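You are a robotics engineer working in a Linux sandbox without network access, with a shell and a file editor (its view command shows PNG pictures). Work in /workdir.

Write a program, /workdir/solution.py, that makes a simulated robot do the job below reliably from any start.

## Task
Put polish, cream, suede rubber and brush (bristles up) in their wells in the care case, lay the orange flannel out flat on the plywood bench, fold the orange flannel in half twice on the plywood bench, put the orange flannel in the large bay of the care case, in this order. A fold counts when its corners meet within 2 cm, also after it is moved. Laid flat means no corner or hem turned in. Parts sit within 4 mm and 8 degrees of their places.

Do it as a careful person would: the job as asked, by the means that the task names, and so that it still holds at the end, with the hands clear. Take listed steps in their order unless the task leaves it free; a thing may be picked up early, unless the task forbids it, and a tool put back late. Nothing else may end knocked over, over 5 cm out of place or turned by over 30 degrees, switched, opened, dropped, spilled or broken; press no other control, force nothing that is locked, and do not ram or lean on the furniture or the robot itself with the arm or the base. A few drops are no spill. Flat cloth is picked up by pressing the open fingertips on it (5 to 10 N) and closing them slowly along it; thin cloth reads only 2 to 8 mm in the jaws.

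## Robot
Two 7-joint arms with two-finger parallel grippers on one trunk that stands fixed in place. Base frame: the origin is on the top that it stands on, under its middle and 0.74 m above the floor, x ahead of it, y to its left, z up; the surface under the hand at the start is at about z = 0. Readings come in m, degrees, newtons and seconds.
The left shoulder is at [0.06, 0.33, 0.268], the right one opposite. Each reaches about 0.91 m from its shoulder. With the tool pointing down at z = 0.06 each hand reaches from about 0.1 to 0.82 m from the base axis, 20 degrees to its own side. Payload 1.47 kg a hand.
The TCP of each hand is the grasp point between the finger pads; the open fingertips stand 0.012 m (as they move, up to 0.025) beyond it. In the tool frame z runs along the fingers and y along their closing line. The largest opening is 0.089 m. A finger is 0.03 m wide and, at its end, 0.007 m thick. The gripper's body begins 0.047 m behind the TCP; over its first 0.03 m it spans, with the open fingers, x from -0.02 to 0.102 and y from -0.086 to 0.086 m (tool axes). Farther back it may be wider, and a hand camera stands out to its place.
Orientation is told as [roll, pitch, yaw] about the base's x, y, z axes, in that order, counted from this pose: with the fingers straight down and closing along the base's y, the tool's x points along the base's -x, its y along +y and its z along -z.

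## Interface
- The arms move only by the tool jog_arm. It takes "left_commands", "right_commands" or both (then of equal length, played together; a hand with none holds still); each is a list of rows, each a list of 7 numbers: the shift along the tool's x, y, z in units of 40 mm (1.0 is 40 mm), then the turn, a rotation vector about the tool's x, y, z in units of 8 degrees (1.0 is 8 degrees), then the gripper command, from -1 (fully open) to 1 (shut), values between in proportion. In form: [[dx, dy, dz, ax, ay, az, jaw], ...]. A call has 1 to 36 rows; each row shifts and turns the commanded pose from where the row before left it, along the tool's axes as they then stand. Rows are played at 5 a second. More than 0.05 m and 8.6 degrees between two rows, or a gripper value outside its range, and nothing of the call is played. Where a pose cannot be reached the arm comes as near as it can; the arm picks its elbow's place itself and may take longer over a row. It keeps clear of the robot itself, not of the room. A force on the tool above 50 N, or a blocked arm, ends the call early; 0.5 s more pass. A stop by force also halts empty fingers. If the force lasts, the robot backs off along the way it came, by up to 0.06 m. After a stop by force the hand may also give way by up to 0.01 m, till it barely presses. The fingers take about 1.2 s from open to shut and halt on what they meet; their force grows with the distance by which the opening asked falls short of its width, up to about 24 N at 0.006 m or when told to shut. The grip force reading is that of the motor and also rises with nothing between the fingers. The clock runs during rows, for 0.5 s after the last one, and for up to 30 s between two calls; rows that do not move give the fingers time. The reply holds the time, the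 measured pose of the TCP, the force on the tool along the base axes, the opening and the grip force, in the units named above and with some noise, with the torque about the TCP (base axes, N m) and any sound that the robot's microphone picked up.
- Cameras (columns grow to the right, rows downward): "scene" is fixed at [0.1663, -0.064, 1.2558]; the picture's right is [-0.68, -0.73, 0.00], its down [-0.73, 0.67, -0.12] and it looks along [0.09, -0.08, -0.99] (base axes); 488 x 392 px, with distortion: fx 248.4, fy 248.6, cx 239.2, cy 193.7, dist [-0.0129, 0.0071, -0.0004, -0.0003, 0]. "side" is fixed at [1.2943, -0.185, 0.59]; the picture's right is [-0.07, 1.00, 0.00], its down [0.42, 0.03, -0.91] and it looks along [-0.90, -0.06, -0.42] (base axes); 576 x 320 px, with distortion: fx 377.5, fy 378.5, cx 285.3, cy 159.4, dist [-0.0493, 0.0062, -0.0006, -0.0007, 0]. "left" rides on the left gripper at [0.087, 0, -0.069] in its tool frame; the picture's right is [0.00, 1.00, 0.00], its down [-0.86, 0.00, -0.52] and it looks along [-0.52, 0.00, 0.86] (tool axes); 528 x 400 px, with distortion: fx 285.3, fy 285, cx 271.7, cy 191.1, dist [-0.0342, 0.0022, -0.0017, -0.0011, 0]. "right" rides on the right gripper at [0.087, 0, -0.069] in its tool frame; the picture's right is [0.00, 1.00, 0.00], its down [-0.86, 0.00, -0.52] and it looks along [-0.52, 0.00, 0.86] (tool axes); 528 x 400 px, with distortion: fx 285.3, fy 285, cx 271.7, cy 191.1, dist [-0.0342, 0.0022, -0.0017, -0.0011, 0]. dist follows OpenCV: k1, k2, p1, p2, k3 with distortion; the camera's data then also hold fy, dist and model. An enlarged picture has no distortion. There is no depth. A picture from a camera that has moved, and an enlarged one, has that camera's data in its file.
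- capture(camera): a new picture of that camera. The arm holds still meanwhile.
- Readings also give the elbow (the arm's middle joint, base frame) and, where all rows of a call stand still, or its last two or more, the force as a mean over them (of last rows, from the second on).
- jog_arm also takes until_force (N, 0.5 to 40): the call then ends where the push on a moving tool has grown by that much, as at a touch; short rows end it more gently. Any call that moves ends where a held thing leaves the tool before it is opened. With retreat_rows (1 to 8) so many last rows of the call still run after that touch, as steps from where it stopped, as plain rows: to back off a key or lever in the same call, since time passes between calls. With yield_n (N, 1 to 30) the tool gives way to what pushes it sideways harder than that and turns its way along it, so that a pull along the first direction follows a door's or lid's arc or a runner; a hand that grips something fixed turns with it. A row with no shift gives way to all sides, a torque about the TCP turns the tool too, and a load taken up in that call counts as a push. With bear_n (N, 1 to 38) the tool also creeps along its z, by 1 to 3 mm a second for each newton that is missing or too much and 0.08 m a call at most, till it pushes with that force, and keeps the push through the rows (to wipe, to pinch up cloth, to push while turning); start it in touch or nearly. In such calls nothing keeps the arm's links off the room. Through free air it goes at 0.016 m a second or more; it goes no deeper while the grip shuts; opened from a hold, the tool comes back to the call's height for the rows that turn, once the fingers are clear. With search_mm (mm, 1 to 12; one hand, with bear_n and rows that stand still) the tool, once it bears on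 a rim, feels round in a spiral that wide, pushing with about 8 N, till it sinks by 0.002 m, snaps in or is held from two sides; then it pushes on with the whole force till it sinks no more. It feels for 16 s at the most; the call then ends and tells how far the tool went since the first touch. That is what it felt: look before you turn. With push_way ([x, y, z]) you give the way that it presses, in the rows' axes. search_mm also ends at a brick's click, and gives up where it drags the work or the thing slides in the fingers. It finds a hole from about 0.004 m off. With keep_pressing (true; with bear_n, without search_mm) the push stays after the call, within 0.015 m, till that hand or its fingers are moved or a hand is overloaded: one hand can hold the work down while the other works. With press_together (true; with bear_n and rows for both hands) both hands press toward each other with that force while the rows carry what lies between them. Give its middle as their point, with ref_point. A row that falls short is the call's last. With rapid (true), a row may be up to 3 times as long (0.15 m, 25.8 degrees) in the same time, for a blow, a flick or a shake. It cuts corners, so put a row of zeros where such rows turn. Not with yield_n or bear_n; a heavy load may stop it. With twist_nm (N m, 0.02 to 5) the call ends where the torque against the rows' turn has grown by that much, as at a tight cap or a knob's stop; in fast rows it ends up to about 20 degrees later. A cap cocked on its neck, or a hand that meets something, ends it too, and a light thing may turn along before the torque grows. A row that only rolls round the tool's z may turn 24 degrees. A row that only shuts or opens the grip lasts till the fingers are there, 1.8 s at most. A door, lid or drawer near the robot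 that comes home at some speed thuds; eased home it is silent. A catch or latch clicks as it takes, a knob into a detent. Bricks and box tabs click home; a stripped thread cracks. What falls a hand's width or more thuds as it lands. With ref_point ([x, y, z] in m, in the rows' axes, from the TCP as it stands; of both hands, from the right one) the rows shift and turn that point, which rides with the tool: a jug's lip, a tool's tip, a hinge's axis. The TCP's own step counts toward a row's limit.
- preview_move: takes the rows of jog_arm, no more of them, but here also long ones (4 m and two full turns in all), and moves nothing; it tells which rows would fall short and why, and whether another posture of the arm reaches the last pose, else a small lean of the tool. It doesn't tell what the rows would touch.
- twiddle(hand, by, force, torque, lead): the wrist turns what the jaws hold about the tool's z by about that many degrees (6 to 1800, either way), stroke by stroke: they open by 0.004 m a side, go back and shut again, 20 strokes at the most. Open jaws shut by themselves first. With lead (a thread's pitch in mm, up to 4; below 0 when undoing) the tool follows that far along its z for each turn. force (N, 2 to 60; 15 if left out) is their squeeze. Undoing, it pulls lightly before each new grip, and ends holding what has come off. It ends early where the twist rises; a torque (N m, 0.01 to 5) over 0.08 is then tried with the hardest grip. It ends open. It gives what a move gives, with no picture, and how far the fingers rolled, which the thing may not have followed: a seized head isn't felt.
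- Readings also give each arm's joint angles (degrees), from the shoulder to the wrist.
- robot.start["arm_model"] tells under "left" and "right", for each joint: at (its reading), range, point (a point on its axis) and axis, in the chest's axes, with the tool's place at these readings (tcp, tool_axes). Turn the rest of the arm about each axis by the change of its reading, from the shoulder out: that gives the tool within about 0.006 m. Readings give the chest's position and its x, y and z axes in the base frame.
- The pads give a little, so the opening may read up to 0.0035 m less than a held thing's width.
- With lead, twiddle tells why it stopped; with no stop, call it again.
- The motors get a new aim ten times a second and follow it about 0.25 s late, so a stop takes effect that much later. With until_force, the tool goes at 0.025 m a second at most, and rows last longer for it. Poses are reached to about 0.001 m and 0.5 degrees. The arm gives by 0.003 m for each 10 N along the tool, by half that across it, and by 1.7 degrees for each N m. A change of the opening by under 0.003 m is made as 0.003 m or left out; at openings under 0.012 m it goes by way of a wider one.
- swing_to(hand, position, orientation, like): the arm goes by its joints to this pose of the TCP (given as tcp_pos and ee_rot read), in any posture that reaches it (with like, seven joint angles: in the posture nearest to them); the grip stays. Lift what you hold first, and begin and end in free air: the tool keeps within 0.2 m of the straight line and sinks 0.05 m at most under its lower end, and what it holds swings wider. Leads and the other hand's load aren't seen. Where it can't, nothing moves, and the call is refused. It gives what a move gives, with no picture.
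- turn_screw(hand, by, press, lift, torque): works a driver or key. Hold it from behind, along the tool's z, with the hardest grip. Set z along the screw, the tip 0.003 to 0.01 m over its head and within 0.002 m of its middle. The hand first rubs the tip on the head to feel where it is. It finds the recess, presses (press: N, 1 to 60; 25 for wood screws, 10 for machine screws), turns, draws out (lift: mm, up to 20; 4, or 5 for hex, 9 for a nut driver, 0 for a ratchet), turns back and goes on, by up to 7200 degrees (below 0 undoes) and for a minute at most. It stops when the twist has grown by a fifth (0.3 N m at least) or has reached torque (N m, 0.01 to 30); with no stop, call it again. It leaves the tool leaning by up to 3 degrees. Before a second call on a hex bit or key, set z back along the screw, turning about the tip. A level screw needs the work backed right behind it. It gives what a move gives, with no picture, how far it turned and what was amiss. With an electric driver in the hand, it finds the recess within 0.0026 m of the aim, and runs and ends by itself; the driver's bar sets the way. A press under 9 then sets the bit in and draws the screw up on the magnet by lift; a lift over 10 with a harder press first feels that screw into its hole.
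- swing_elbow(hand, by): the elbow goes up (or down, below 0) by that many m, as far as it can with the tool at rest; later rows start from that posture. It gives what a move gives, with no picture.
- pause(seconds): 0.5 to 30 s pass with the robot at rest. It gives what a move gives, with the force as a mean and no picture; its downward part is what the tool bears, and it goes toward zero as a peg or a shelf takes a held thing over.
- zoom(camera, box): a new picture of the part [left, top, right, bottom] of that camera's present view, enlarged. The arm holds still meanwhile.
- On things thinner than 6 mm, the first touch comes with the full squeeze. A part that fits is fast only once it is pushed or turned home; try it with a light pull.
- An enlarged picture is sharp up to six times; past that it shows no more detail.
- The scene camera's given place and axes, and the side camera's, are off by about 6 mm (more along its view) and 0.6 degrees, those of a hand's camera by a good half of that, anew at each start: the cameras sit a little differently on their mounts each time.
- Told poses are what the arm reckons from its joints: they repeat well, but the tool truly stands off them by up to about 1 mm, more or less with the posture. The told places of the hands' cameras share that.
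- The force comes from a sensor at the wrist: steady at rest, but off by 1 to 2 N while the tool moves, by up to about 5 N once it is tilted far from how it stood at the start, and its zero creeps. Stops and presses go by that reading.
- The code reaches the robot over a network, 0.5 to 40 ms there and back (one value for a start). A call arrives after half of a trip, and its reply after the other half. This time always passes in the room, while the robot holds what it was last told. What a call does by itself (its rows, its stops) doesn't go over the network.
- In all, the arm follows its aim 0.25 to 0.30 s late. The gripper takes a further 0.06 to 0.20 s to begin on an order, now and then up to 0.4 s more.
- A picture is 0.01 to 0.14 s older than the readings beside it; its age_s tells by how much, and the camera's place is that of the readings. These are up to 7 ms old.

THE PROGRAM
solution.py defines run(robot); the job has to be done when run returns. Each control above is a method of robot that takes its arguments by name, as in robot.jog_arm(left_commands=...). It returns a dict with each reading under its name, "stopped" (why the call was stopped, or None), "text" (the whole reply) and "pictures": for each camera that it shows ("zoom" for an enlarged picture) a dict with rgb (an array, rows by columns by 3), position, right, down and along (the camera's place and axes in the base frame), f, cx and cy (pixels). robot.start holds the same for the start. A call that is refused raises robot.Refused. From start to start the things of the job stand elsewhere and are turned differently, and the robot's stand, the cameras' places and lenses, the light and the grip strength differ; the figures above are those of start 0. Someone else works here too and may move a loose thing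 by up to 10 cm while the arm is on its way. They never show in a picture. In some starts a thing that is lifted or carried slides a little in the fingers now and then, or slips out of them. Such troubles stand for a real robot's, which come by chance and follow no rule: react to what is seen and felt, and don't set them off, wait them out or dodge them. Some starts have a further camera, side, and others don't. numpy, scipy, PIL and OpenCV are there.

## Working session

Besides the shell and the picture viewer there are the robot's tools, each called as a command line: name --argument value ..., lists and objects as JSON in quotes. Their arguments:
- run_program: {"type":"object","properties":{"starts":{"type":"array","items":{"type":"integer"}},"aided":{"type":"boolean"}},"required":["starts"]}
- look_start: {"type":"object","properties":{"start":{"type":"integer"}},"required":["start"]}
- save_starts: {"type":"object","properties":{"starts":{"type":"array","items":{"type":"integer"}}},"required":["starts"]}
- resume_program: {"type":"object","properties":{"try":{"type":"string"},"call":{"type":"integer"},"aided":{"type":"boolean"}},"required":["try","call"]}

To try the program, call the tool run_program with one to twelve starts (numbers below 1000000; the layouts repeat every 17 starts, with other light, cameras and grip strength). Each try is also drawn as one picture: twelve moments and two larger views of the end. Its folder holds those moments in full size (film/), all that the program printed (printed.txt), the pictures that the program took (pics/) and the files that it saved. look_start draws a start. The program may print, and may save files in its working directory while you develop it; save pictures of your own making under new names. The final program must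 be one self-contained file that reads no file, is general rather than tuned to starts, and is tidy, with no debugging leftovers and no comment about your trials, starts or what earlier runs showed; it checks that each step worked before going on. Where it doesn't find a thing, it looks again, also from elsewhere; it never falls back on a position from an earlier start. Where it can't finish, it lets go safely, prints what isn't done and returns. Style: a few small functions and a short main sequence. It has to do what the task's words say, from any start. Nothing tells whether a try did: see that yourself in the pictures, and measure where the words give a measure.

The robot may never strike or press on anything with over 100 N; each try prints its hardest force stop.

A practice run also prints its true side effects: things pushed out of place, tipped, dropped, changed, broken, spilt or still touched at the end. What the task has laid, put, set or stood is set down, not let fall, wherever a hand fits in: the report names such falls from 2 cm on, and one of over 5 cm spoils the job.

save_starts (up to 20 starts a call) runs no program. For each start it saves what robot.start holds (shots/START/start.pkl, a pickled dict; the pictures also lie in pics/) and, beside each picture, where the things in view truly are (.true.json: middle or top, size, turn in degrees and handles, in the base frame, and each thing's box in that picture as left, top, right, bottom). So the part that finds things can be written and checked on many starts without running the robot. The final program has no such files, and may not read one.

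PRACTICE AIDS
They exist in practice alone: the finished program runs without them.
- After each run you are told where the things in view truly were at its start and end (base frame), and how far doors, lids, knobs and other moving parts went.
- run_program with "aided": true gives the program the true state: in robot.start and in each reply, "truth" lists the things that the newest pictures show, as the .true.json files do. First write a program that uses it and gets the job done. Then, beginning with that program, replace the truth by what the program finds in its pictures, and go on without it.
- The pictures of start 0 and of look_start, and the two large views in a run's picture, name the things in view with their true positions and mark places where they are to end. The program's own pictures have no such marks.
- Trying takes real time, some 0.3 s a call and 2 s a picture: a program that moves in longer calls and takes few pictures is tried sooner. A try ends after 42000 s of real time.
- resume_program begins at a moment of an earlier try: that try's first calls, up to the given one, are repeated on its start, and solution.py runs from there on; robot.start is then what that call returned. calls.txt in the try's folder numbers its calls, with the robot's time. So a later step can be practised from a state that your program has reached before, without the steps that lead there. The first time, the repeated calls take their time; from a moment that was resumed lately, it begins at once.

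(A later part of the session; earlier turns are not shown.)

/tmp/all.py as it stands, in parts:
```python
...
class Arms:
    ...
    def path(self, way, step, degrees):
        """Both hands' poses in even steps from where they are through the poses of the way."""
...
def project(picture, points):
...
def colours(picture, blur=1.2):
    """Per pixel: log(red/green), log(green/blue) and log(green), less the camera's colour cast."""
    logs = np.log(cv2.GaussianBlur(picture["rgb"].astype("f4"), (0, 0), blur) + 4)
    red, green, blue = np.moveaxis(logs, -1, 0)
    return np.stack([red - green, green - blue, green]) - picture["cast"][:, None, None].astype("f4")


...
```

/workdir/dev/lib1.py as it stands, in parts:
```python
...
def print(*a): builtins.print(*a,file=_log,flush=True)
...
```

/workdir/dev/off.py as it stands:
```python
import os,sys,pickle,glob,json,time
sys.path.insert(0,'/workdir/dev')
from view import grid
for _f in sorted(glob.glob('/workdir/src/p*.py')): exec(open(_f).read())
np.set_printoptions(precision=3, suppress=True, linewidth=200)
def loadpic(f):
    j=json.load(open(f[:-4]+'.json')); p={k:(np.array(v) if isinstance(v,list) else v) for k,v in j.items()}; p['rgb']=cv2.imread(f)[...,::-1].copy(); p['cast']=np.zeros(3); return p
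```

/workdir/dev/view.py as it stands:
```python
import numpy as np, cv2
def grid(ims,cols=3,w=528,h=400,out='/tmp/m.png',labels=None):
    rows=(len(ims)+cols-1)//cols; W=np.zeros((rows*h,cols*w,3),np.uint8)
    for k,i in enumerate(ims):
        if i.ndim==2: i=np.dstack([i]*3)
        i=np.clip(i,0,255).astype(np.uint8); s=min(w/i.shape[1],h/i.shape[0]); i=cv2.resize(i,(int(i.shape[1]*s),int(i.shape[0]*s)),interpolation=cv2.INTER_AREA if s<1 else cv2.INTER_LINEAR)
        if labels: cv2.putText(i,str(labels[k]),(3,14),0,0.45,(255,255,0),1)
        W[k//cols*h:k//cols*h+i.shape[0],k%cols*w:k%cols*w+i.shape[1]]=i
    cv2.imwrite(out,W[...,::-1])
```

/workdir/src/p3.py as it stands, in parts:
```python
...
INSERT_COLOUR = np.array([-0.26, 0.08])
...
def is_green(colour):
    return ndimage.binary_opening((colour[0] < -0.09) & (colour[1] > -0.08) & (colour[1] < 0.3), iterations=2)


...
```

```bash
cd /workdir; cut -c1-200 runs/088_start104/calls.txt | sed -n 60,150p; ls runs/088_start104/pics | tr '\n' ' '
```

```text
60 84.3 s zoom
61 85.1 s jog_arm
62 88.5 s swing_to
63 91.5 s swing_to
64 91.5 s preview_move
65 92.3 s jog_arm
66 92.3 s zoom
67 93.1 s jog_arm
68 94.8 s swing_to
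69 94.9 s zoom
70 97.8 s swing_to
71 97.9 s capture
72 99.7 s swing_to
73 99.7 s preview_move
74 100.5 s jog_arm
75 100.5 s zoom
76 101.4 s jog_arm
77 104.5 s swing_to
78 104.5 s zoom
79 106.8 s swing_to
80 106.8 s zoom
81 110.6 s swing_to
82 110.6 s zoom
83 112.2 s swing_to
84 112.2 s zoom
85 115.3 s swing_to
86 115.3 s preview_move
87 116.7 s jog_arm
88 116.7 s preview_move
89 120.0 s jog_arm
90 121.7 s jog_arm
91 123.5 s jog_arm
92 125.5 s jog_arm
93 126.7 s jog_arm
94 128.0 s jog_arm
95 132.3 s swing_to
96 132.3 s preview_move
97 133.7 s jog_arm
98 133.7 s zoom
99 134.5 s jog_arm
100 135.9 s swing_to
101 136.0 s zoom
102 139.6 s swing_to
103 139.7 s zoom
104 142.2 s swing_to
105 142.3 s zoom
106 150.1 s swing_to
107 150.1 s preview_move
108 150.9 s jog_arm
109 150.9 s preview_move
110 150.9 s capture
111 152.6 s jog_arm
112 154.5 s jog_arm
113 156.3 s jog_arm
114 159.0 s jog_arm
115 161.6 s jog_arm
116 164.9 s jog_arm
117 166.9 s jog_arm
118 168.9 s jog_arm
119 170.1 s jog_arm
120 171.4 s jog_arm
121 174.7 s swing_to
122 178.2 s swing_to
123 178.2 s preview_move
124 179.0 s jog_arm
125 179.0 s zoom
126 179.8 s jog_arm
127 186.7 s swing_to
128 186.7 s preview_move
129 187.5 s jog_arm
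130 187.6 s zoom
131 188.7 s jog_arm
132 189.9 s swing_to
133 189.9 s capture
134 194.4 s swing_to
135 197.1 s swing_to
136 197.2 s preview_move
137 198.5 s jog_arm
138 198.5 s capture
139 200.0 s swing_to
140 200.1 s preview_move
141 200.8 s jog_arm
142 200.9 s zoom
143 201.8 s jog_arm
144 204.6 s swing_to
145 207.0 s swing_to
146 207.0 s zoom
147 209.7 s swing_to
148 209.8 s zoom
149 211.3 s swing_to
150 211.3 s preview_move
000_left.json 000_left.png 000_right.json 000_right.png 000_scene.json 000_scene.png 000_side.json 000_side.png 003_left.json 003_left.png 006_zoom.json 006_zoom.png 008_zoom.json 008_zoom.png 012_zoom.json 012_zoom.png 015_zoom.json 015_zoom.png 019_zoom.json 019_zoom.png 023_zoom.json 023_zoom.png 026_zoom.json 026_zoom.png 030_left.json 030_left.png 036_zoom.json 036_zoom.png 042_zoom.json 042_zoom.png 049_zoom.json 049_zoom.png 053_left.json 053_left.png 057_zoom.json 057_zoom.png 063_zoom.json 063_zoom.png 065_zoom.json 065_zoom.png 068_right.json 068_right.png 072_zoom.json 072_zoom.png 079_zoom.json 079_zoom.png 083_zoom.json 083_zoom.png 085_left.json 085_left.png 090_zoom.json 090_zoom.png 093_zoom.json 093_zoom.png 096_zoom.json 096_zoom.png 098_zoom.json 098_zoom.png 100_zoom.json 100_zoom.png 117_zoom.json 117_zoom.png 120_zoom.json 120_zoom.png 123_zoom.json 123_zoom.png 125_zoom.json 125_zoom.png 131_left.json 131_left.png 149_zoom.json 149_zoom.png 154_zoom.json 154_zoom.png 158_right.json 158_right.png 163_left.json 163_left.png 168_zoom.json 168_zoom.png 172_zoom.json 172_zoom.png 174_zoom.json 174_zoom.png 179_zoom.json 179_zoom.png 182_right.json 182_right.png 186_left.json 186_left.png 188_left.json 188_left.png 192_zoom.json 192_zoom.png 197_zoom.json 197_zoom.png 199_zoom.json 199_zoom.png 203_zoom.json 203_zoom.png 206_zoom.json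 206_zoom.png 210_zoom.json 210_zoom.png 213_zoom.json 213_zoom.png 215_zoom.json 215_zoom.png 217_zoom.json 217_zoom.png 220_right.json 220_right.png 222_zoom.json 222_zoom.png 224_zoom.json 224_zoom.png 226_zoom.json 226_zoom.png 228_zoom.json 228_zoom.png 230_zoom.json 230_zoom.png 232_zoom.json 232_zoom.png 234_right.json 234_right.png 239_zoom.json 239_zoom.png 242_zoom.json 242_zoom.png 244_zoom.json 244_zoom.png 246_zoom.json 246_zoom.png 249_zoom.json 249_zoom.png 254_zoom.json 254_zoom.png 257_zoom.json 257_zoom.png 262_zoom.json 262_zoom.png 267_zoom.json 267_zoom.png 271_right.json 271_right.png 275_zoom.json 275_zoom.png 278_zoom.json 278_zoom.png 280_zoom.json 280_zoom.png 282_zoom.json 282_zoom.png 285_zoom.json 285_zoom.png 290_zoom.json 290_zoom.png 293_zoom.json 293_zoom.png 298_zoom.json 298_zoom.png 303_zoom.json 303_zoom.png 306_right.json 306_right.png 310_left.json 310_left.png 313_right.json 313_right.png 315_right.json 315_right.png 317_right.json 317_right.png 321_left.json 321_left.png 
```

```bash
cd /workdir; python - <<'P'
import sys; sys.path.insert(0,'dev')
from view import *
F=['102/pics/108_left','102/pics/126_zoom','102/pics/132_zoom','102/pics/142_zoom','104/pics/100_zoom','104/pics/125_zoom','104/pics/131_left','104/pics/149_zoom','104/pics/154_zoom','104/pics/158_right','104/pics/168_zoom','104/pics/172_zoom']
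grid([cv2.imread('runs/088_start'+f+'.png')[...,::-1] for f in F],4,420,320,labels=F)
P
```

```text
(no output)
```

View /tmp/m.png

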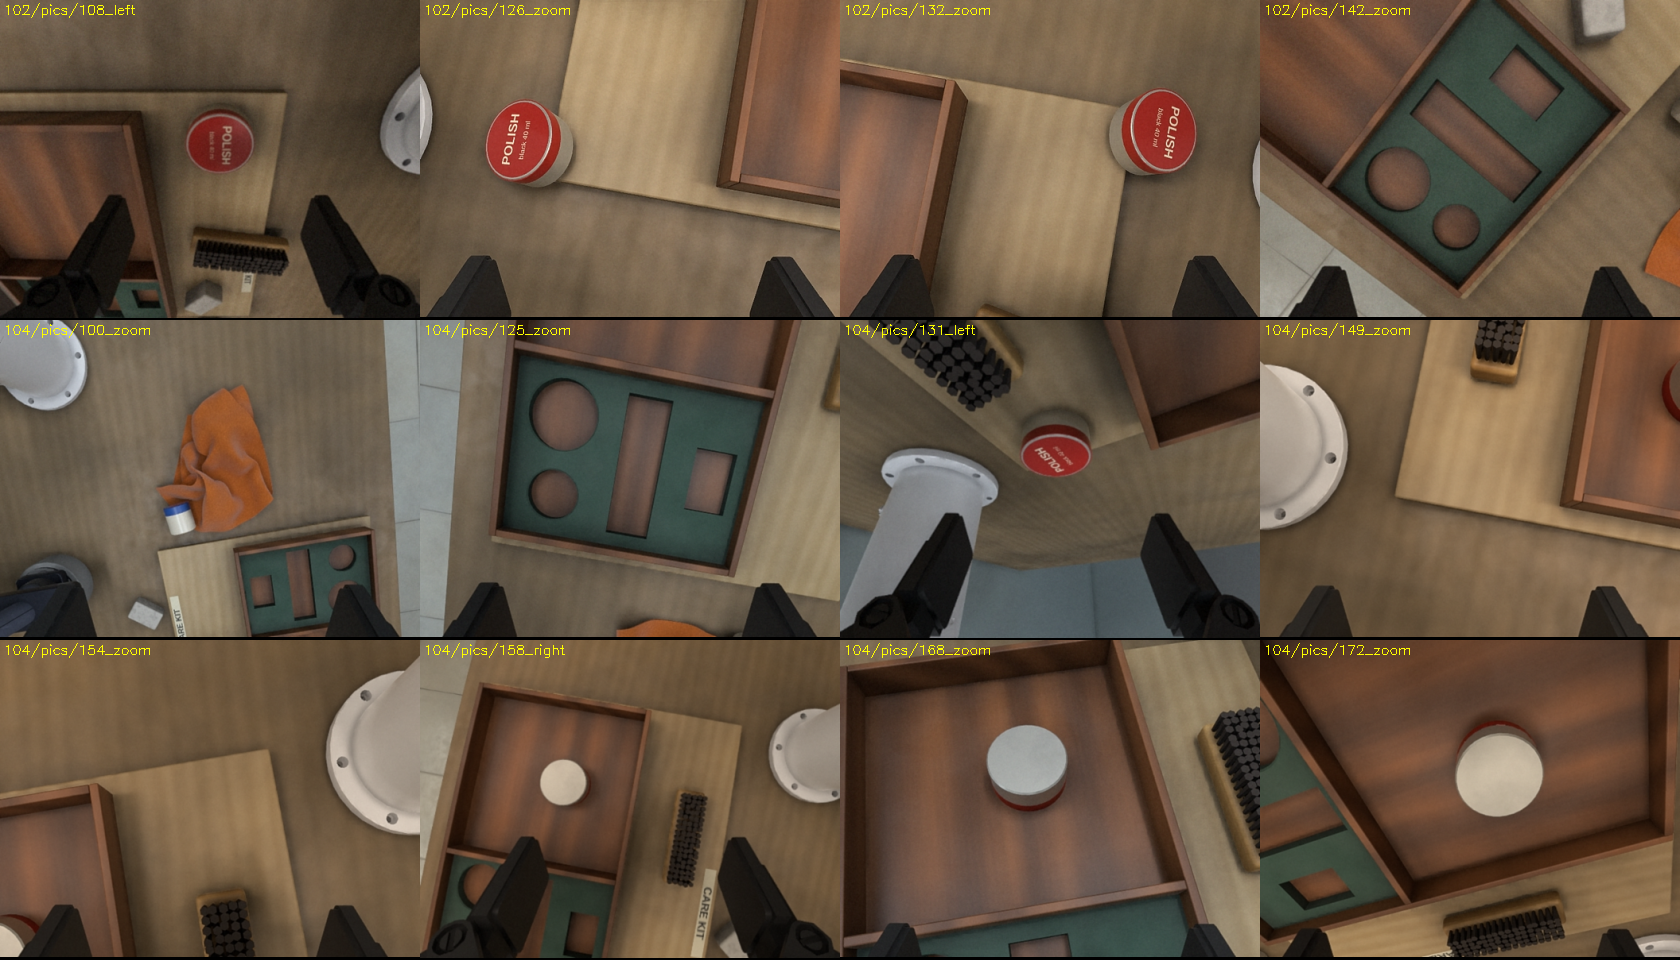

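```bash
cd /workdir; grep -h -A3 "STOP" runs/*/log.txt | grep -A2 -i "left the\|leaves\|slip\|no longer" | cut -c1-200 | tail -70
```

```text
  STOP t 285.1 stopped in row 6 (left hand): the held thing left the tool; the commanded pose is now the measured o jog_arm {} [[66.0, 23.7, 1.0, 107.7, 5.9, 48.3, 80.0], [-56.3, -8.3, -3.4, 130.8, -0
  release at [ 0.2623 -0.183   0.1006] [0.7 0.1 0. ] 0.0
  no outline brush 1
--
  STOP t 564.5 stopped in row 5 (left hand): the held thing left the tool; the commanded pose is now the measured o jog_arm {} [[16.9, -16.0, 0.8, 148.3, 1.0, 48.9, 53.4], [61.3, 6.6, 4.9, 128.5, -4.3
  MISHAP t564 flatten:1355><genexpr>:1355>spread:1641>spread:1312>hang_up:1235>go:1105 [0.0, 0.0029]
#4 f t584 [255, 243] dent 97 r23 s46 [] open 0.47 g [66, 139] z [1, 7, 1, 1]
--
  STOP t 340.3 stopped in row 12 (right hand): the held thing left the tool; the commanded pose is now the measured jog_arm {} [[10.6, 6.3, -14.7, 90.3, 1.5, 74.9, -94.3], [45.0, 14.6, -8.8, 92.5, 3.8
  MISHAP t352 flatten:1355><genexpr>:1355>spread:1641>spread:1317>go:1105 [0.0024, 0.0]
#2 f t366 [329, 140] dent 66 r23 s38 [] open 0.39 g [127, 142] z [3, 1, -44, 4]
--
  STOP t 114.6 stopped in row 13 (left hand): the held thing left the tool; the commanded pose is now the measured  jog_arm {} [[54.0, 22.2, -2.2, 114.3, 39.8, 33.1, 96.9], [-58.8, -8.3, -0.9, 130.9, 
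  release at [ 0.2225 -0.3146  0.0406] [0.  0.6 1.6] 0.0
  no outline polish 1
--
  STOP t 244.9 stopped in row 5 (right hand): the held thing left the tool; the commanded pose is now the measured  jog_arm {} [[-21.4, -14.6, -1.2, 133.5, -0.2, 61.2, -22.2], [19.6, -8.2, 4.2, 146.5,
  release at [ 0.3996 -0.1803  0.1142] [ 0.1 -0.2 -0.3] 0.0031
measure_part t=256 ('cream', ([0.387, -0.222, 0.038], 0, [-1.4, 0.0, 0.0, 0]))
--
  STOP t 228.9 stopped in row 14 (right hand): the held thing left the tool; the commanded pose is now the measured jog_arm {} [[-20.3, -14.5, -2.1, 133.5, -0.7, 61.0, -22.1], [51.3, -5.8, -5.6, 146.5
  release at [0.24   0.0753 0.0245] [ 0.3 -0.1  0.3] 0.0
  no outline rubber 1
--
  STOP t 331.4 stopped in row 5 (left hand): the held thing left the tool; the commanded pose is now the measured o jog_arm {} [[56.5, 33.1, -0.6, 90.3, 0.4, 56.3, 148.1], [-58.7, -8.3, -1.0, 130.7, -
  release at [ 0.384  -0.2262  0.0832] [-0.2 -0.5  0.5] 0.0
measure_part t=351 ('cream', ([0.376, -0.227, 0.038], 0, [-0.1, 0.1, 0.0, 0]))
--
  STOP t 341.4 stopped in row 8 (right hand): the held thing left the tool; the commanded pose is now the measured  jog_arm {} [[9.6, -18.3, -5.2, 164.3, -3.0, 41.3, 97.5], [64.2, 25.0, -2.2, 112.7, 0
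  MISHAP t360 flatten:1382><genexpr>:1382>spread:1670>spread:1343 [0.0032, 0.034]
#5 f t370 [325, 140] dent 73 r25 s35 [] open 0.36 g [61, 99] z [30, 1, 1, 29]
  STOP t 390.4 stopped in row 4 (left hand): the held thing left the tool; the commanded pose is now the measured o jog_arm {'bear_n': 8} [[-10.1, -8.9, 0.1, 168.3, 0.0, 20.5, -89.8], [56.8, 49.4, 0.4
   NOPINCH F18-F3> l=-0.3 r=3.5 [0.0, 2.8]
  MISHAP t392 flatten:1382><genexpr>:1382>spread:1670>spread:1337>hang_up:1246>pinch:1657>pinch:1156>go:1117 [0.0, 0.0028]
--
  STOP t 400.0 stopped in row 16 (left hand): the held thing left the tool; the commanded pose is now the measured  jog_arm {} [[7.8, -16.6, -1.2, 107.8, -0.7, 94.6, 96.1], [48.2, 8.5, 6.8, 88.4, -1.3
  MISHAP t400 flatten:1382><genexpr>:1382>spread:1670>spread:1337>hang_up:1247>go:1117 [0.0, 0.0023]
#6 f t428 [173, 162] dent 49 r23 s25 [] open 0.26 g [31, 35] z [1, 2, 1, 1]
--
  STOP t 110.8 stopped in row 5 (left hand): the held thing left the tool; the commanded pose is now the measured o jog_arm {} [[68.4, 45.0, 0.2, 72.3, -0.3, 62.5, -22.2], [-59.2, -8.2, -0.5, 130.8, 0
  release at [ 0.271  -0.3152  0.061 ] [-0.2 -0.2  0.5] 0.0
measure_part t=146 ('polish', ([0.256, -0.313, 0.024], 0, [-1.4, 0.3, -0.5, 0]))
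--
  STOP t 227.6 stopped in row 14 (left hand): the held thing left the tool; the commanded pose is now the measured  jog_arm {} [[63.0, 33.0, 2.1, 90.0, 12.2, 48.4, -55.7], [-57.2, -8.3, -2.4, 130.8, -
  release at [ 0.3084 -0.268   0.039 ] [-0.3 -0.5 -0.2] 0.0
  no outline polish 1
--
  STOP t 123.7 stopped in row 5 (left hand): the held thing left the tool; the commanded pose is now the measured o jog_arm {} [[67.6, 31.0, 1.4, 101.4, 33.3, 33.3, 108.3], [-57.3, -8.0, -2.6, 130.5, 
  release at [ 0.2219 -0.3147  0.0661] [0.5 0.3 0.3] 0.0
measure_part t=161 ('polish', ([0.235, -0.323, 0.024], 0, [0.4, -0.5, -0.5, 0]))
--
  STOP t 127.5 stopped in row 5 (left hand): the held thing left the tool; the commanded pose is now the measured o jog_arm {} [[67.8, 42.0, 1.7, 82.7, 29.6, 44.1, 104.8], [-58.5, -8.3, -1.2, 130.8, -
  release at [ 0.2503 -0.338   0.1061] [-0.1 -0.1  0.5] 0.0092
measure_part t=157 ('polish', ([0.231, -0.373, 0.024], 0, [1.1, -0.1, -0.5, 0]))
--
  STOP t 943.5 stopped in row 8 (right hand): the held thing left the tool; the commanded pose is now the measured  jog_arm {} [[3.4, -18.1, 5.1, 163.9, 1.5, 41.2, 142.0], [61.1, 26.9, 1.4, 109.1, -1.
  MISHAP t960 flatten:1392><genexpr>:1392>spread:1686>spread:1353 [0.0032, 0.034]
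#16 f t972 [207, 133] dent 39 r29 s23 [] open 0.23 g [55, 66] z [29, 4, 3, 1]
--
  STOP t 278.0 stopped in row 4 (left hand): the held thing left the tool; the commanded pose is now the measured o jog_arm {} [[63.6, 27.1, 1.4, 101.4, 16.7, 59.7, 145.0], [-57.8, -8.0, -1.7, 130.5, 
  release at [ 0.2429 -0.1822  0.1039] [-0.5  0.4 -0.6] 0.0
measure_part t=295 ('brush', ([0.2, -0.192, 0.028], 0, [-1.6, -0.2, 0.0, 0]))
--
  STOP t 312.8 stopped in row 10 (left hand): the held thing left the tool; the commanded pose is now the measured  jog_arm {} [[63.3, 18.4, -8.3, 114.6, 9.2, 50.7, -41.9], [-57.8, -8.0, -1.7, 130.5, 
  release at [ 0.3357 -0.0963  0.1036] [-0.9  0.   0. ] 0.0
  no outline brush 1
--
  STOP t 175.6 stopped in row 12 (left hand): the held thing left the tool; the commanded pose is now the measured  jog_arm {} [[52.1, 13.0, -6.2, 120.9, 2.3, 46.5, -30.7], [-57.8, -8.1, -1.8, 130.6, 
  release at [ 0.4007 -0.0257  0.1137] [0.3 0.1 0.1] 0.0
measure_part t=187 ('cream', ([0.353, -0.023, 0.048], 0, [-0.1, -0.2, -1.0, 0]))
```

```bash
cd /workdir; grep -h "STOP" runs/*/log.txt | sed 's/STOP t [0-9.]*//' | cut -c1-70 | sort | uniq -c | sort -rn | head -20; nproc; free -g
```

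```text
     19    stopped in row 5 (left hand): the held thing left the tool; the com
      7    stopped in row 5 (right hand): the held thing left the tool; the co
      7    stopped in row 4 (right hand): the held thing left the tool; the co
      6    stopped in row 9 (right hand): the held thing left the tool; the co
      6    stopped in row 6 (left hand): the held thing left the tool; the com
      6    stopped in row 4 (left hand): the held thing left the tool; the com
      6    stopped in row 18 (right hand): the arm was blocked (upper arm on s
      5    stopped in row 7 (left hand): the held thing left the tool; the com
      5    stopped in row 3 (left hand): the held thing left the tool; the com
      5    stopped in row 17 (right hand): the arm was blocked (upper arm on s
      5    stopped in row 11 (right hand): the held thing left the tool; the c
      4    stopped in row 8 (right hand): the held thing left the tool; the co
      4    stopped in row 16 (left hand): the held thing left the tool; the co
      4    stopped in row 13 (left hand): the held thing left the tool; the co
      4    stopped in row 12 (left hand): the held thing left the tool; the co
      3    stopped in row 9 (left hand): the held thing left the tool; the com
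      3    stopped in row 3 (right hand): the held thing left the tool; the co
      3    stopped in row 3 (left hand): it sank and bears again, or is held f
      3    stopped in row 2 (left hand): the arm was blocked (upper arm on som
      2    stopped in row 6 (right hand): the held thing left the tool; the co
2
               total        used        free      shared  buff/cache   available
Mem:               3           0           3           0           0           3
Swap:              0           0           0
```

```bash
cd /workdir; python - <<'P'
import glob,re
for f in sorted(glob.glob('runs/*/log.txt')):
    L=open(f).read().split('\n'); name=None; ap=None; n=0
    for i,l in enumerate(L):
        m=re.match(r"measure_part t=\d+ \('(\w+)', \(",l)
        if m: name=m.group(1)
        if l.startswith('approach'): ap=l; n+=1
        if l.startswith('site'): break
        if 'STOP' in l and 'left the tool' in l and ap:
            nxt=[x for x in L[i:] if x.startswith('measure_part') and 'None)' not in x[-8:]][:1]
            rel=[x for x in L[i:] if x.startswith('  release at')][:1]
            print(f[5:-8],'pick#',n,l[7:36],ap[15:90],'|',rel[0][13:] if rel else '', '|',nxt[0][18:70] if nxt else None)
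P
```

```text
017_start4 pick# 4 t 217.3 stopped in row 6 (lef left [0.38, -0.22, 0.05, 119.62, -0.0, -0.0] [180.   0.  -0.] of 20 | [ 0.384  -0.2238  0.0651] [-0.1  0.8  1.5] 0.0 |  ('rubber', ([0.365, -0.224, 0.029], 0, [0.7, 0.2, 0
017_start5 pick# 4 t 207.0 stopped in row 7 (lef left [0.38, -0.22, 0.05, 119.66, 0.0, 0.0] [180.   0.  -0.] of 20 | [ 0.3829 -0.2245  0.0413] [0.  0.8 0.5] 0.0 |  ('rubber', ([0.363, -0.178, 0.029], 0, [0.9, -0.4, 
042_start3 pick# 3 t 184.6 stopped in row 5 (lef left [0.25, 0.05, 0.05, 267.4, -0.0, -0.0] [272.   0.  -0.] of 20 | [0.2861 0.0393 0.1143] [-0.1  0.  -0.1] 0.008 |  ('cream', ([0.246, 0.057, 0.021], 0, [0.1, -0.1, 0.
042_start4 pick# 2 t 154.2 stopped in row 5 (lef left [0.15, 0.05, 0.05, 91.39, 14.0, 0.34] [90. 14.  0.] of 20 | [0.1476 0.0535 0.069 ] [ 0.5 -0.3  0.6] 0.0 |  ('cream', ([0.174, 0.055, 0.021], 0, [-0.0, -0.1, 0
042_start4 pick# 4 t 230.9 stopped in row 7 (lef left [0.15, -0.04, 0.05, 164.42, 6.35, 5.0] [210. -13.  23.] of 3 | [ 0.2073 -0.0884  0.1068] [ 0.3 -0.3 -0.2] 0.0 |  ('rubber', ([0.161, -0.047, 0.02], 22, [0.5, 0.4, -
042_start4 pick# 7 t 320.0 stopped in row 5 (lef left [0.22, -0.2, 0.05, 89.46, 0.0, 0.0] [90.  0. -0.] of 20 | [ 0.2537 -0.1692  0.0999] [0.5 0.1 0. ] 0.0 |  ('brush', ([0.225, -0.195, 0.028], 0, [-0.7, -0.3, 
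044_start4 pick# 6 t 309.7 stopped in row 12 (le left [0.22, -0.2, 0.05, 89.19, -0.0, -0.0] [90.  0. -0.] of 20 | [ 0.3835 -0.0589  0.0989] [ 0.3 -0.2 -0.1] 0.0004 |  ('brush', ([0.384, -0.061, 0.033], 0, [-1.1, -0.5, 
044_start8 pick# 2 t 150.0 stopped in row 9 (rig right [0.19, -0.04, 0.06, -93.51, 0.0, -0.0] [-90.   0.  -0.] of 20 | [ 0.3117 -0.0332  0.1148] [-0.4  0.1  0.4] 0.0 |  ('cream', ([0.222, -0.042, 0.034], 95, [1.7, 0.9, 2
044_start8 pick# 6 t 283.7 stopped in row 5 (lef left [0.38, -0.22, 0.06, 14.84, 0.0, -0.0] [25.  0. -0.] of 11 | [ 0.3812 -0.2255  0.0798] [-0.3  0.   0.2] 0.0 |  ('cream', ([0.384, -0.246, 0.037], 86, [-1.4, -1.0,
047_start4 pick# 1 t 118.6 stopped in row 16 (le left [0.22, -0.31, 0.05, 247.14, -23.96, 10.1] [263. -26.   3.] of 20 | [ 0.2218 -0.3142  0.0402] [0.  0.1 0.1] 0.0 |  ('polish', ([0.39, -0.177, 0.03], 0, [-0.6, -0.2, -
047_start5 pick# 4 t 205.8 stopped in row 11 (ri right [0.38, -0.22, 0.05, -60.94, -0.0, -0.0] [-0. -0.  0.] of 20 | [ 0.3823 -0.2244  0.0416] [ 0.1 -0.2  1.1] 0.0 |  ('rubber', ([0.331, -0.087, 0.039], 0, [0.2, 0.1, -
050_start4 pick# 4 t 208.0 stopped in row 11 (ri right [0.38, -0.22, 0.05, -59.72, -0.0, -0.0] [ 0.  0. -0.] of 20 | [ 0.3822 -0.2244  0.0413] [-0.4 -0.2  0.6] 0.0 |  ('rubber', ([0.327, -0.074, 0.039], 0, [-0.2, -0.3,
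050_start4 pick# 6 t 288.2 stopped in row 6 (lef left [0.23, -0.2, 0.05, 89.7, 0.09, 18.0] [90.  0. -0.] of 20 | [ 0.2632 -0.1651  0.1045] [ 0.5  0.  -0.2] 0.0 |  ('brush', ([0.217, -0.196, 0.028], 0, [-1.5, -0.6, 
050_start5 pick# 3 t 171.9 stopped in row 5 (rig right [0.15, -0.08, 0.05, -148.44, -13.03, 5.85] [-150.  -13.   23.] of 8 | [ 0.1661 -0.0917  0.1074] [0.  0.2 0.2] 0.0 |  ('rubber', ([0.155, -0.08, 0.018], 16, [-0.2, -0.3,
050_start8 pick# 1 t 100.6 stopped in row 13 (le eft [0.22, -0.31, 0.05, 250.6, -24.52, 8.64] [263. -26.   3.] of 20 | [ 0.223  -0.3143  0.0404] [0.2 0.3 1.1] 0.0 |  ('polish', ([0.361, -0.181, 0.033], 6, [0.2, 0.0, 2
051_start4 pick# 2 t 144.2 stopped in row 5 (rig right [0.15, 0.05, 0.05, -156.58, -5.57, 12.85] [-150.   -7.   12.] of 20 | [0.1468 0.0519 0.0693] [-0.6 -0.3  0.9] 0.0 |  ('cream', ([0.147, 0.028, 0.021], 0, [-0.1, -0.5, 0
051_start5 pick# 1 t 108.8 stopped in row 6 (lef left [0.22, -0.31, 0.05, 249.9, -24.42, 8.94] [263. -26.   3.] of 20 | [ 0.2221 -0.3146  0.0657] [ 0.8 -0.4  1. ] 0.0 |  ('polish', ([0.256, -0.322, 0.024], 0, [0.1, -0.4, 
051_start5 pick# 2 t 163.9 stopped in row 9 (lef left [0.25, -0.32, 0.05, 225.05, -9.91, 9.89] [180.  -0.  14.] of 20 | [ 0.3408 -0.2212  0.104 ] [ 0.1  0.  -0.1] 0.0 |  ('polish', ([0.35, -0.296, 0.046], 89, [16.5, 1.6, 
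051_start7 pick# 1 t 124.6 stopped in row 3 (rig right [0.27, -0.37, 0.05, -317.48, -6.57, 20.05] [-315.  -10.   10.] of 20 | [ 0.4292 -0.2749  0.0691] [-0.9  0.5  1.4] 0.0 |  ('polish', ([0.413, -0.249, 0.03], 0, [-1.0, 0.1, -
052_start3 pick# 6 t 274.3 stopped in row 7 (lef left [0.23, -0.2, 0.05, 89.29, 0.22, 18.0] [88. -0. -0.] of 20 | [ 0.2815 -0.1498  0.103 ] [-0.1  0.1  0.2] 0.0 |  ('brush', ([0.249, -0.18, 0.028], 0, [0.0, -1.5, 0.
059_start4 pick# 5 t 244.0 stopped in row 5 (lef left [0.23, -0.2, 0.05, 89.65, 0.11, 18.0] [90. -0.  0.] of 20 | [ 0.254  -0.1729  0.1049] [-0.2  0.1 -0.6] 0.0 |  ('brush', ([0.211, -0.192, 0.028], 0, [-0.8, 0.4, 0
062_start34 pick# 1 t 113.5 stopped in row 16 (le left [0.27, -0.32, 0.05, 89.63, 0.0, 0.0] [90.  0. -0.] of 20 | [ 0.2717 -0.3163  0.0363] [-0.1  0.   0.8] 0.0 |  ('polish', ([0.468, -0.117, 0.051], 24, [-1.1, -0.4
062_start34 pick# 4 t 256.4 stopped in row 17 (ri right [0.28, 0.09, 0.04, -86.65, -36.48, -2.14] [-95.  35.  -3.] of 20 | [ 0.4131 -0.1993  0.1087] [-0.2  0.2 -0.9] 0.0 |  ('cream', ([0.395, -0.185, 0.039], 95, [0.8, 1.5, 2
062_start43 pick# 1 t 115.1 stopped in row 14 (le left [0.22, -0.31, 0.05, 238.89, -22.26, 13.43] [263. -26.   3.] of 20 | [ 0.2228 -0.3149  0.0406] [0.1 0.8 1.1] 0.0 |  ('polish', ([0.365, -0.179, 0.03], 0, [-1.1, -0.7, 
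062_start43 pick# 4 t 242.1 stopped in row 10 (le left [0.29, 0.06, 0.04, 231.45, 0.0, -0.0] [180.   0.  -0.] of 20 | [0.2909 0.0617 0.0243] [-0.2  0.7  1.3] 0.0 |  ('rubber', ([0.323, -0.06, 0.029], 0, [-0.4, 0.1, 0
062_start45 pick# 4 t 210.5 stopped in row 5 (lef left [0.23, -0.19, 0.05, 89.18, 0.26, 18.0] [90.  0. -0.] of 20 | [ 0.2534 -0.1729  0.1037] [ 0.5  0.2 -0.3] 0.0 |  ('brush', ([0.214, -0.198, 0.028], 0, [0.3, -0.5, 0
065_start51 pick# 4 t 219.8 stopped in row 5 (rig right [0.29, -0.06, 0.05, -39.81, -0.0, -0.0] [-0.  0. -0.] of 20 | [ 0.2921 -0.059   0.0603] [0.  0.  0.4] 0.0 |  ('rubber', ([0.289, -0.062, 0.024], 0, [0.1, -0.6, 
065_start52 pick# 2 t 168.2 stopped in row 5 (lef left [0.13, -0.11, 0.05, -8.29, 2.02, 13.85] [-0.  0. 14.] of 20 | [ 0.1626 -0.1044  0.1155] [-0.1 -0.2  0.2] 0.0 |  ('cream', ([0.139, -0.09, 0.021], 0, [-0.5, -0.1, 0
065_start52 pick# 3 t 197.5 stopped in row 5 (lef left [0.14, -0.09, 0.05, 138.66, 9.25, 10.51] [135.  10.  10.] of 20 | [ 0.18   -0.0875  0.1161] [ 0.1 -0.3  0. ] 0.0064 |  ('cream', ([0.127, -0.108, 0.021], 0, [0.3, 0.4, 0.
065_start52 pick# 4 t 228.7 stopped in row 11 (ri right [0.13, -0.11, 0.05, -111.79, -13.0, 5.2] [-112.  -13.    5.] of 20 | [ 0.1268 -0.1088  0.0272] [ 0.1 -0.5  1.7] 0.0 |  ('cream', ([0.233, -0.111, 0.039], 40, [-0.3, 0.4, 
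065_start52 pick# 9 t 443.4 stopped in row 5 (lef left [0.17, -0.22, 0.05, -19.29, -14.96, 9.25] [ 60. -12.   7.] of 17 | [ 0.1918 -0.2193  0.107 ] [-0.8  0.   0.5] 0.0 |  ('brush', ([0.146, -0.223, 0.026], 9, [-0.4, -0.5, 
065_start55 pick# 2 t 205.4 stopped in row 5 (rig right [0.15, 0.06, 0.05, -117.77, -12.0, 14.33] [-120.   -0.    0.] of 20 | [0.1703 0.0316 0.1146] [ 0.4 -0.4 -0.1] 0.0044 |  ('cream', ([0.13, 0.06, 0.021], 0, [-1.1, -1.1, 0.0
065_start57 pick# 2 t 152.9 stopped in row 5 (lef left [0.14, 0.02, 0.05, 233.58, 0.0, -0.0] [241.   0.  -0.] of 20 | [0.1375 0.0182 0.0661] [-0.2  0.3  0.3] 0.0 |  ('cream', ([0.115, 0.024, 0.021], 0, [-0.3, 0.4, 0.
065_start58 pick# 4 t 255.8 stopped in row 11 (ri right [0.43, -0.28, 0.07, -112.84, 0.0, -0.0] [-120.    0.   -0.] of 20 | [ 0.5009 -0.0779  0.1143] [0.3 0.2 0. ] 0.0 |  ('cream', ([0.44, -0.094, 0.042], 108, [-0.5, -0.5,
065_start58 pick# 6 t 320.1 stopped in row 9 (rig right [0.45, -0.27, 0.07, -88.28, 0.0, 0.0] [-90.   0.  -0.] of 20 | [ 0.4483 -0.2746  0.0416] [-0.3 -0.3  0.7] 0.0 |  ('cream', ([0.478, -0.237, 0.039], 93, [-0.5, 0.1, 
065_start59 pick# 2 t 144.4 stopped in row 7 (lef left [0.19, -0.04, 0.06, 85.89, -0.0, 0.0] [90.  0. -0.] of 20 | [ 0.2713 -0.0365  0.1149] [-0.3  0.   0.2] 0.0084 |  ('cream', ([0.225, 0.011, 0.033], 89, [0.5, 0.3, 0.
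065_start59 pick# 6 t 272.6 stopped in row 9 (rig right [0.38, -0.22, 0.05, -59.87, -0.0, -0.0] [ 0.  0. -0.] of 20 | [ 0.3342 -0.0901  0.1022] [-0.2 -0.2  0.1] 0.0 |  ('rubber', ([0.359, -0.158, 0.041], 20, [-0.4, 3.3,
066_start58 pick# 1 t 124.8 stopped in row 13 (le left [0.27, -0.37, 0.05, 63.53, -12.53, 6.24] [ 83. -14.   2.] of 20 | [ 0.4313 -0.2127  0.1042] [ 0.1  0.1 -0.2] 0.0003 |  ('polish', ([0.4, -0.24, 0.03], 0, [0.4, -0.4, -0.5
066_start58 pick# 5 t 263.4 stopped in row 9 (rig right [0.43, -0.27, 0.07, -88.28, -0.0, 0.0] [-90.   0.  -0.] of 20 | [ 0.4834 -0.1314  0.1144] [0.1 0.2 0. ] 0.0 |  ('cream', ([0.463, -0.244, 0.037], 89, [0.1, -1.1, 
066_start63 pick# 1 t 129.8 stopped in row 5 (lef left [0.22, -0.31, 0.05, 231.62, -20.38, 16.14] [262. -26.   3.] of 20 | [ 0.223  -0.3139  0.0655] [0.5 0.8 0.8] 0.0 |  ('polish', ([0.206, -0.307, 0.024], 0, [-0.2, -0.4,
066_start63 pick# 4 t 254.5 stopped in row 7 (rig right [0.14, -0.03, 0.05, -163.61, -6.64, 2.51] [-158.  -10.   24.] of 6 | [ 0.1992 -0.0787  0.1159] [0.  0.2 0. ] 0.0029 |  ('cream', ([0.1, -0.124, 0.022], 93, [1.0, -0.0, 1.
066_start63 pick# 7 t 374.9 stopped in row 5 (lef left [0.38, -0.22, 0.07, 275.36, -0.0, -0.0] [270.   0.  -0.] of 20 | [ 0.4016 -0.1686  0.115 ] [-0.5  0.3 -0.2] 0.0 |  ('cream', ([0.383, -0.221, 0.038], 0, [0.8, -0.1, 0
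066_start64 pick# 1 t 116.0 stopped in row 5 (lef left [0.22, -0.31, 0.05, 246.79, -23.9, 10.25] [263. -26.   3.] of 20 | [ 0.2531 -0.2841  0.1063] [0.6 0.1 0.4] 0.0067 |  ('polish', ([0.216, -0.312, 0.024], 0, [0.0, -0.4, 
066_start64 pick# 3 t 196.6 stopped in row 6 (rig right [0.17, 0.05, 0.05, -121.46, -0.0, -0.0] [-120.    0.   -0.] of 20 | [0.1701 0.0515 0.0662] [ 0.1 -0.4  0.3] 0.0 |  ('cream', ([0.169, 0.052, 0.021], 0, [0.3, -0.1, 0.
066_start66 pick# 1 t 120.6 stopped in row 6 (lef left [0.22, -0.31, 0.05, 231.33, -20.3, 16.25] [255. -25.   7.] of 20 | [ 0.2244 -0.3151  0.0651] [-0.2  0.8  0.1] 0.0 |  ('polish', ([0.207, -0.301, 0.024], 0, [-0.0, -0.1,
066_start67 pick# 2 t 157.2 stopped in row 12 (le left [0.29, -0.27, 0.05, 179.66, -0.0, -0.0] [90.  0. -0.] of 20 | [ 0.4431 -0.1394  0.1041] [ 0.4  0.1 -0.3] 0.0085 |  ('polish', ([0.404, -0.172, 0.03], 0, [-0.7, 0.2, -
066_start67 pick# 6 t 285.1 stopped in row 6 (lef left [0.21, -0.17, 0.05, 192.74, -0.54, 1.79] [210.  -7.  12.] of 20 | [ 0.2623 -0.183   0.1006] [0.7 0.1 0. ] 0.0 |  ('brush', ([0.215, -0.22, 0.037], 87, [1.4, 2.5, 8.
069_start43 pick# 1 t 114.6 stopped in row 13 (le left [0.22, -0.31, 0.05, 242.06, -22.97, 12.18] [263. -26.   3.] of 20 | [ 0.2225 -0.3146  0.0406] [0.  0.6 1.6] 0.0 |  ('polish', ([0.366, -0.204, 0.03], 0, [-1.1, -1.0, 
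069_start43 pick# 4 t 244.9 stopped in row 5 (rig right [0.38, -0.22, 0.07, -279.77, -0.0, 0.0] [-285.    0.   -0.] of 20 | [ 0.3996 -0.1803  0.1142] [ 0.1 -0.2 -0.3] 0.0031 |  ('cream', ([0.387, -0.222, 0.038], 0, [-1.4, 0.0, 0
069_start48 pick# 3 t 228.9 stopped in row 14 (ri right [0.24, 0.07, 0.04, -102.29, 0.0, -0.0] [-180.    0.   -0.] of 20 | [0.24   0.0753 0.0245] [ 0.3 -0.1  0.3] 0.0 |  ('rubber', ([0.322, -0.057, 0.034], 14, [0.4, 0.2, 
069_start56 pick# 6 t 331.4 stopped in row 5 (lef left [0.38, -0.23, 0.07, 273.48, 0.0, 0.0] [270.   0.  -0.] of 20 | [ 0.384  -0.2262  0.0832] [-0.2 -0.5  0.5] 0.0 |  ('cream', ([0.376, -0.227, 0.038], 0, [-0.1, 0.1, 0
080_start33 pick# 1 t 110.8 stopped in row 5 (lef left [0.27, -0.31, 0.05, 88.91, 0.0, 0.0] [90.  0. -0.] of 20 | [ 0.271  -0.3152  0.061 ] [-0.2 -0.2  0.5] 0.0 |  ('polish', ([0.256, -0.313, 0.024], 0, [-1.4, 0.3, 
080_start33 pick# 3 t 227.6 stopped in row 14 (le left [0.26, -0.31, 0.05, 63.02, -12.48, 6.35] [ 82. -14.   2.] of 20 | [ 0.3084 -0.268   0.039 ] [-0.3 -0.5 -0.2] 0.0 | None
080_start83 pick# 1 t 123.7 stopped in row 5 (lef left [0.22, -0.31, 0.05, 242.88, -23.14, 11.85] [262. -26.   3.] of 20 | [ 0.2219 -0.3147  0.0661] [0.5 0.3 0.3] 0.0 |  ('polish', ([0.235, -0.323, 0.024], 0, [0.4, -0.5, 
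080_start86 pick# 1 t 127.5 stopped in row 5 (lef left [0.22, -0.36, 0.05, 232.52, -20.63, 15.82] [255. -25.   7.] of 18 | [ 0.2503 -0.338   0.1061] [-0.1 -0.1  0.5] 0.0092 |  ('polish', ([0.231, -0.373, 0.024], 0, [1.1, -0.1, 
080_start89 pick# 5 t 278.0 stopped in row 4 (lef left [0.23, -0.19, 0.05, 269.71, 0.09, 18.0] [269.  -0.  -0.] of 20 | [ 0.2429 -0.1822  0.1039] [-0.5  0.4 -0.6] 0.0 |  ('brush', ([0.2, -0.192, 0.028], 0, [-1.6, -0.2, 0.
080_start89 pick# 6 t 312.8 stopped in row 10 (le left [0.21, -0.19, 0.05, 90.19, -0.06, 18.0] [89.  0. -0.] of 20 | [ 0.3357 -0.0963  0.1036] [-0.9  0.   0. ] 0.0 |  ('brush', ([0.235, -0.142, 0.029], 90, [0.9, -0.4, 
080_start99 pick# 2 t 175.6 stopped in row 12 (le left [0.2, -0.02, 0.06, 103.87, -0.0, 0.0] [105.   0.  -0.] of 20 | [ 0.4007 -0.0257  0.1137] [0.3 0.1 0.1] 0.0 |  ('cream', ([0.353, -0.023, 0.048], 0, [-0.1, -0.2, 
```

```bash
cd /workdir; cat > /tmp/a.py <<'P'
exec(open('/workdir/dev/off.py').read())
ims=[];L=[]
for run,c in (('088_start104',[0.373,-0.234,0.042]),):
    for f in sorted(glob.glob('runs/%s/pics/*.png'%run)):
        if int(f.split('/')[-1][:3])<150: continue
        p=loadpic(f); q=project(p,np.array(c)); h,w=p['rgb'].shape[:2]
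        if not(20<q[0]<w-20 and 20<q[1]<h-20): continue
        col=colours(p); x,y=q.astype(int); g=is_green(col)
        print(f[-14:],col[:2,y-4:y+4,x-4:x+4].mean((1,2)),'light %.2f'%(col[2,y,x]-np.median(col[2])),'green',np.median(col[:2,g],1)-INSERT_COLOUR if g.sum()>500 else None,p['position'])
        ims.append(p['rgb']);L.append(f[-14:])
for i in range(1,7):
    n,p,pl=pickle.load(open('runs/080_start33/fail%d.pkl'%i,'rb')); ims.append(p['rgb']); L.append(i); print(pl,p['cast'])
grid(ims,5,340,260,labels=L)
P
python /tmp/a.py; tail -5 runs/080_start33/log.txt | cut -c1-200
```

```text
/158_right.png [0.085 0.125] light 0.81 green [0.087 0.129] [ 0.286 -0.221  0.301]
s/163_left.png [-0.015  0.015] light 0.56 green [-0.007 -0.003] [ 0.28  -0.01   0.301]
s/168_zoom.png [-0.018  0.017] light 0.74 green [ 0.01  -0.011] [ 0.378 -0.102  0.231]
s/172_zoom.png [0.076 0.127] light 0.99 green [0.087 0.12 ] [ 0.46  -0.244  0.23 ]
s/174_zoom.png [0.079 0.129] light 0.77 green [0.089 0.123] [ 0.351 -0.261  0.231]
s/179_zoom.png [0.084 0.127] light 0.88 green [0.103 0.118] [ 0.319 -0.173  0.23 ]
s/188_left.png [-0.02   0.018] light 0.63 green [-0.005 -0.005] [ 0.423 -0.048  0.301]
s/192_zoom.png [-0.017  0.016] light 0.74 green [ 0.006 -0.01 ] [ 0.399 -0.103  0.231]
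s/197_zoom.png [0.074 0.128] light 0.95 green [0.093 0.117] [ 0.461 -0.275  0.23 ]
s/199_zoom.png [0.074 0.13 ] light 0.84 green [0.106 0.115] [ 0.48  -0.172  0.23 ]
s/203_zoom.png [0.077 0.13 ] light 0.82 green [0.091 0.119] [ 0.361 -0.314  0.231]
s/206_zoom.png [0.082 0.129] light 0.79 green [0.111 0.116] [ 0.34  -0.174  0.231]
s/210_zoom.png [-0.011  0.014] light 0.97 green [-0.014 -0.001] [ 0.281 -0.246  0.231]
s/213_zoom.png [0.074 0.129] light 0.90 green [0.093 0.117] [ 0.476 -0.289  0.23 ]
s/215_zoom.png [0.074 0.132] light 0.80 green [0.107 0.116] [ 0.494 -0.185  0.231]
s/217_zoom.png [0.077 0.132] light 0.73 green [0.119 0.107] [ 0.412 -0.117  0.231]
/220_right.png [0.073 0.13 ] light 0.53 green [0.102 0.116] [ 0.495 -0.121  0.3  ]
s/222_zoom.png [0.079 0.133] light 0.72 green [0.115 0.109] [ 0.409 -0.111  0.23 ]
s/224_zoom.png [0.075 0.129] light 0.81 green [0.106 0.116] [ 0.491 -0.179  0.23 ]
s/226_zoom.png [0.074 0.13 ] light 0.92 green [0.092 0.118] [ 0.473 -0.283  0.231]
s/228_zoom.png [0.074 0.128] light 0.82 green [0.091 0.119] [ 0.481 -0.31   0.231]
s/230_zoom.png [0.075 0.13 ] light 0.80 green [0.113 0.112] [ 0.498 -0.205  0.23 ]
s/232_zoom.png [0.074 0.132] light 0.66 green None [ 0.417 -0.138  0.231]
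/313_right.png [0.079 0.128] light 0.68 green None [ 0.314 -0.379  0.3  ]
/315_right.png [0.196 0.241] light -1.14 green [0.092 0.119] [ 0.279 -0.289  0.3  ]
[ 0.306 -0.273  0.03 ] [-0.061 -0.066  0.   ]
[ 0.306 -0.273  0.03 ] [-0.061 -0.066  0.   ]
[ 0.42  -0.252  0.03 ] [-0.061 -0.066  0.   ]
[ 0.42  -0.252  0.03 ] [-0.061 -0.066  0.   ]
[ 0.421 -0.252  0.03 ] [-0.061 -0.066  0.   ]
[ 0.421 -0.252  0.03 ] [-0.061 -0.066  0.   ]
measure_part t=260 ('polish', None)
  no outline polish 5
  no outline polish 6
measure_part t=296 ('polish', None)
END t304 open 0.23 g [44, 113] z [1, 2, 25, 3]
```

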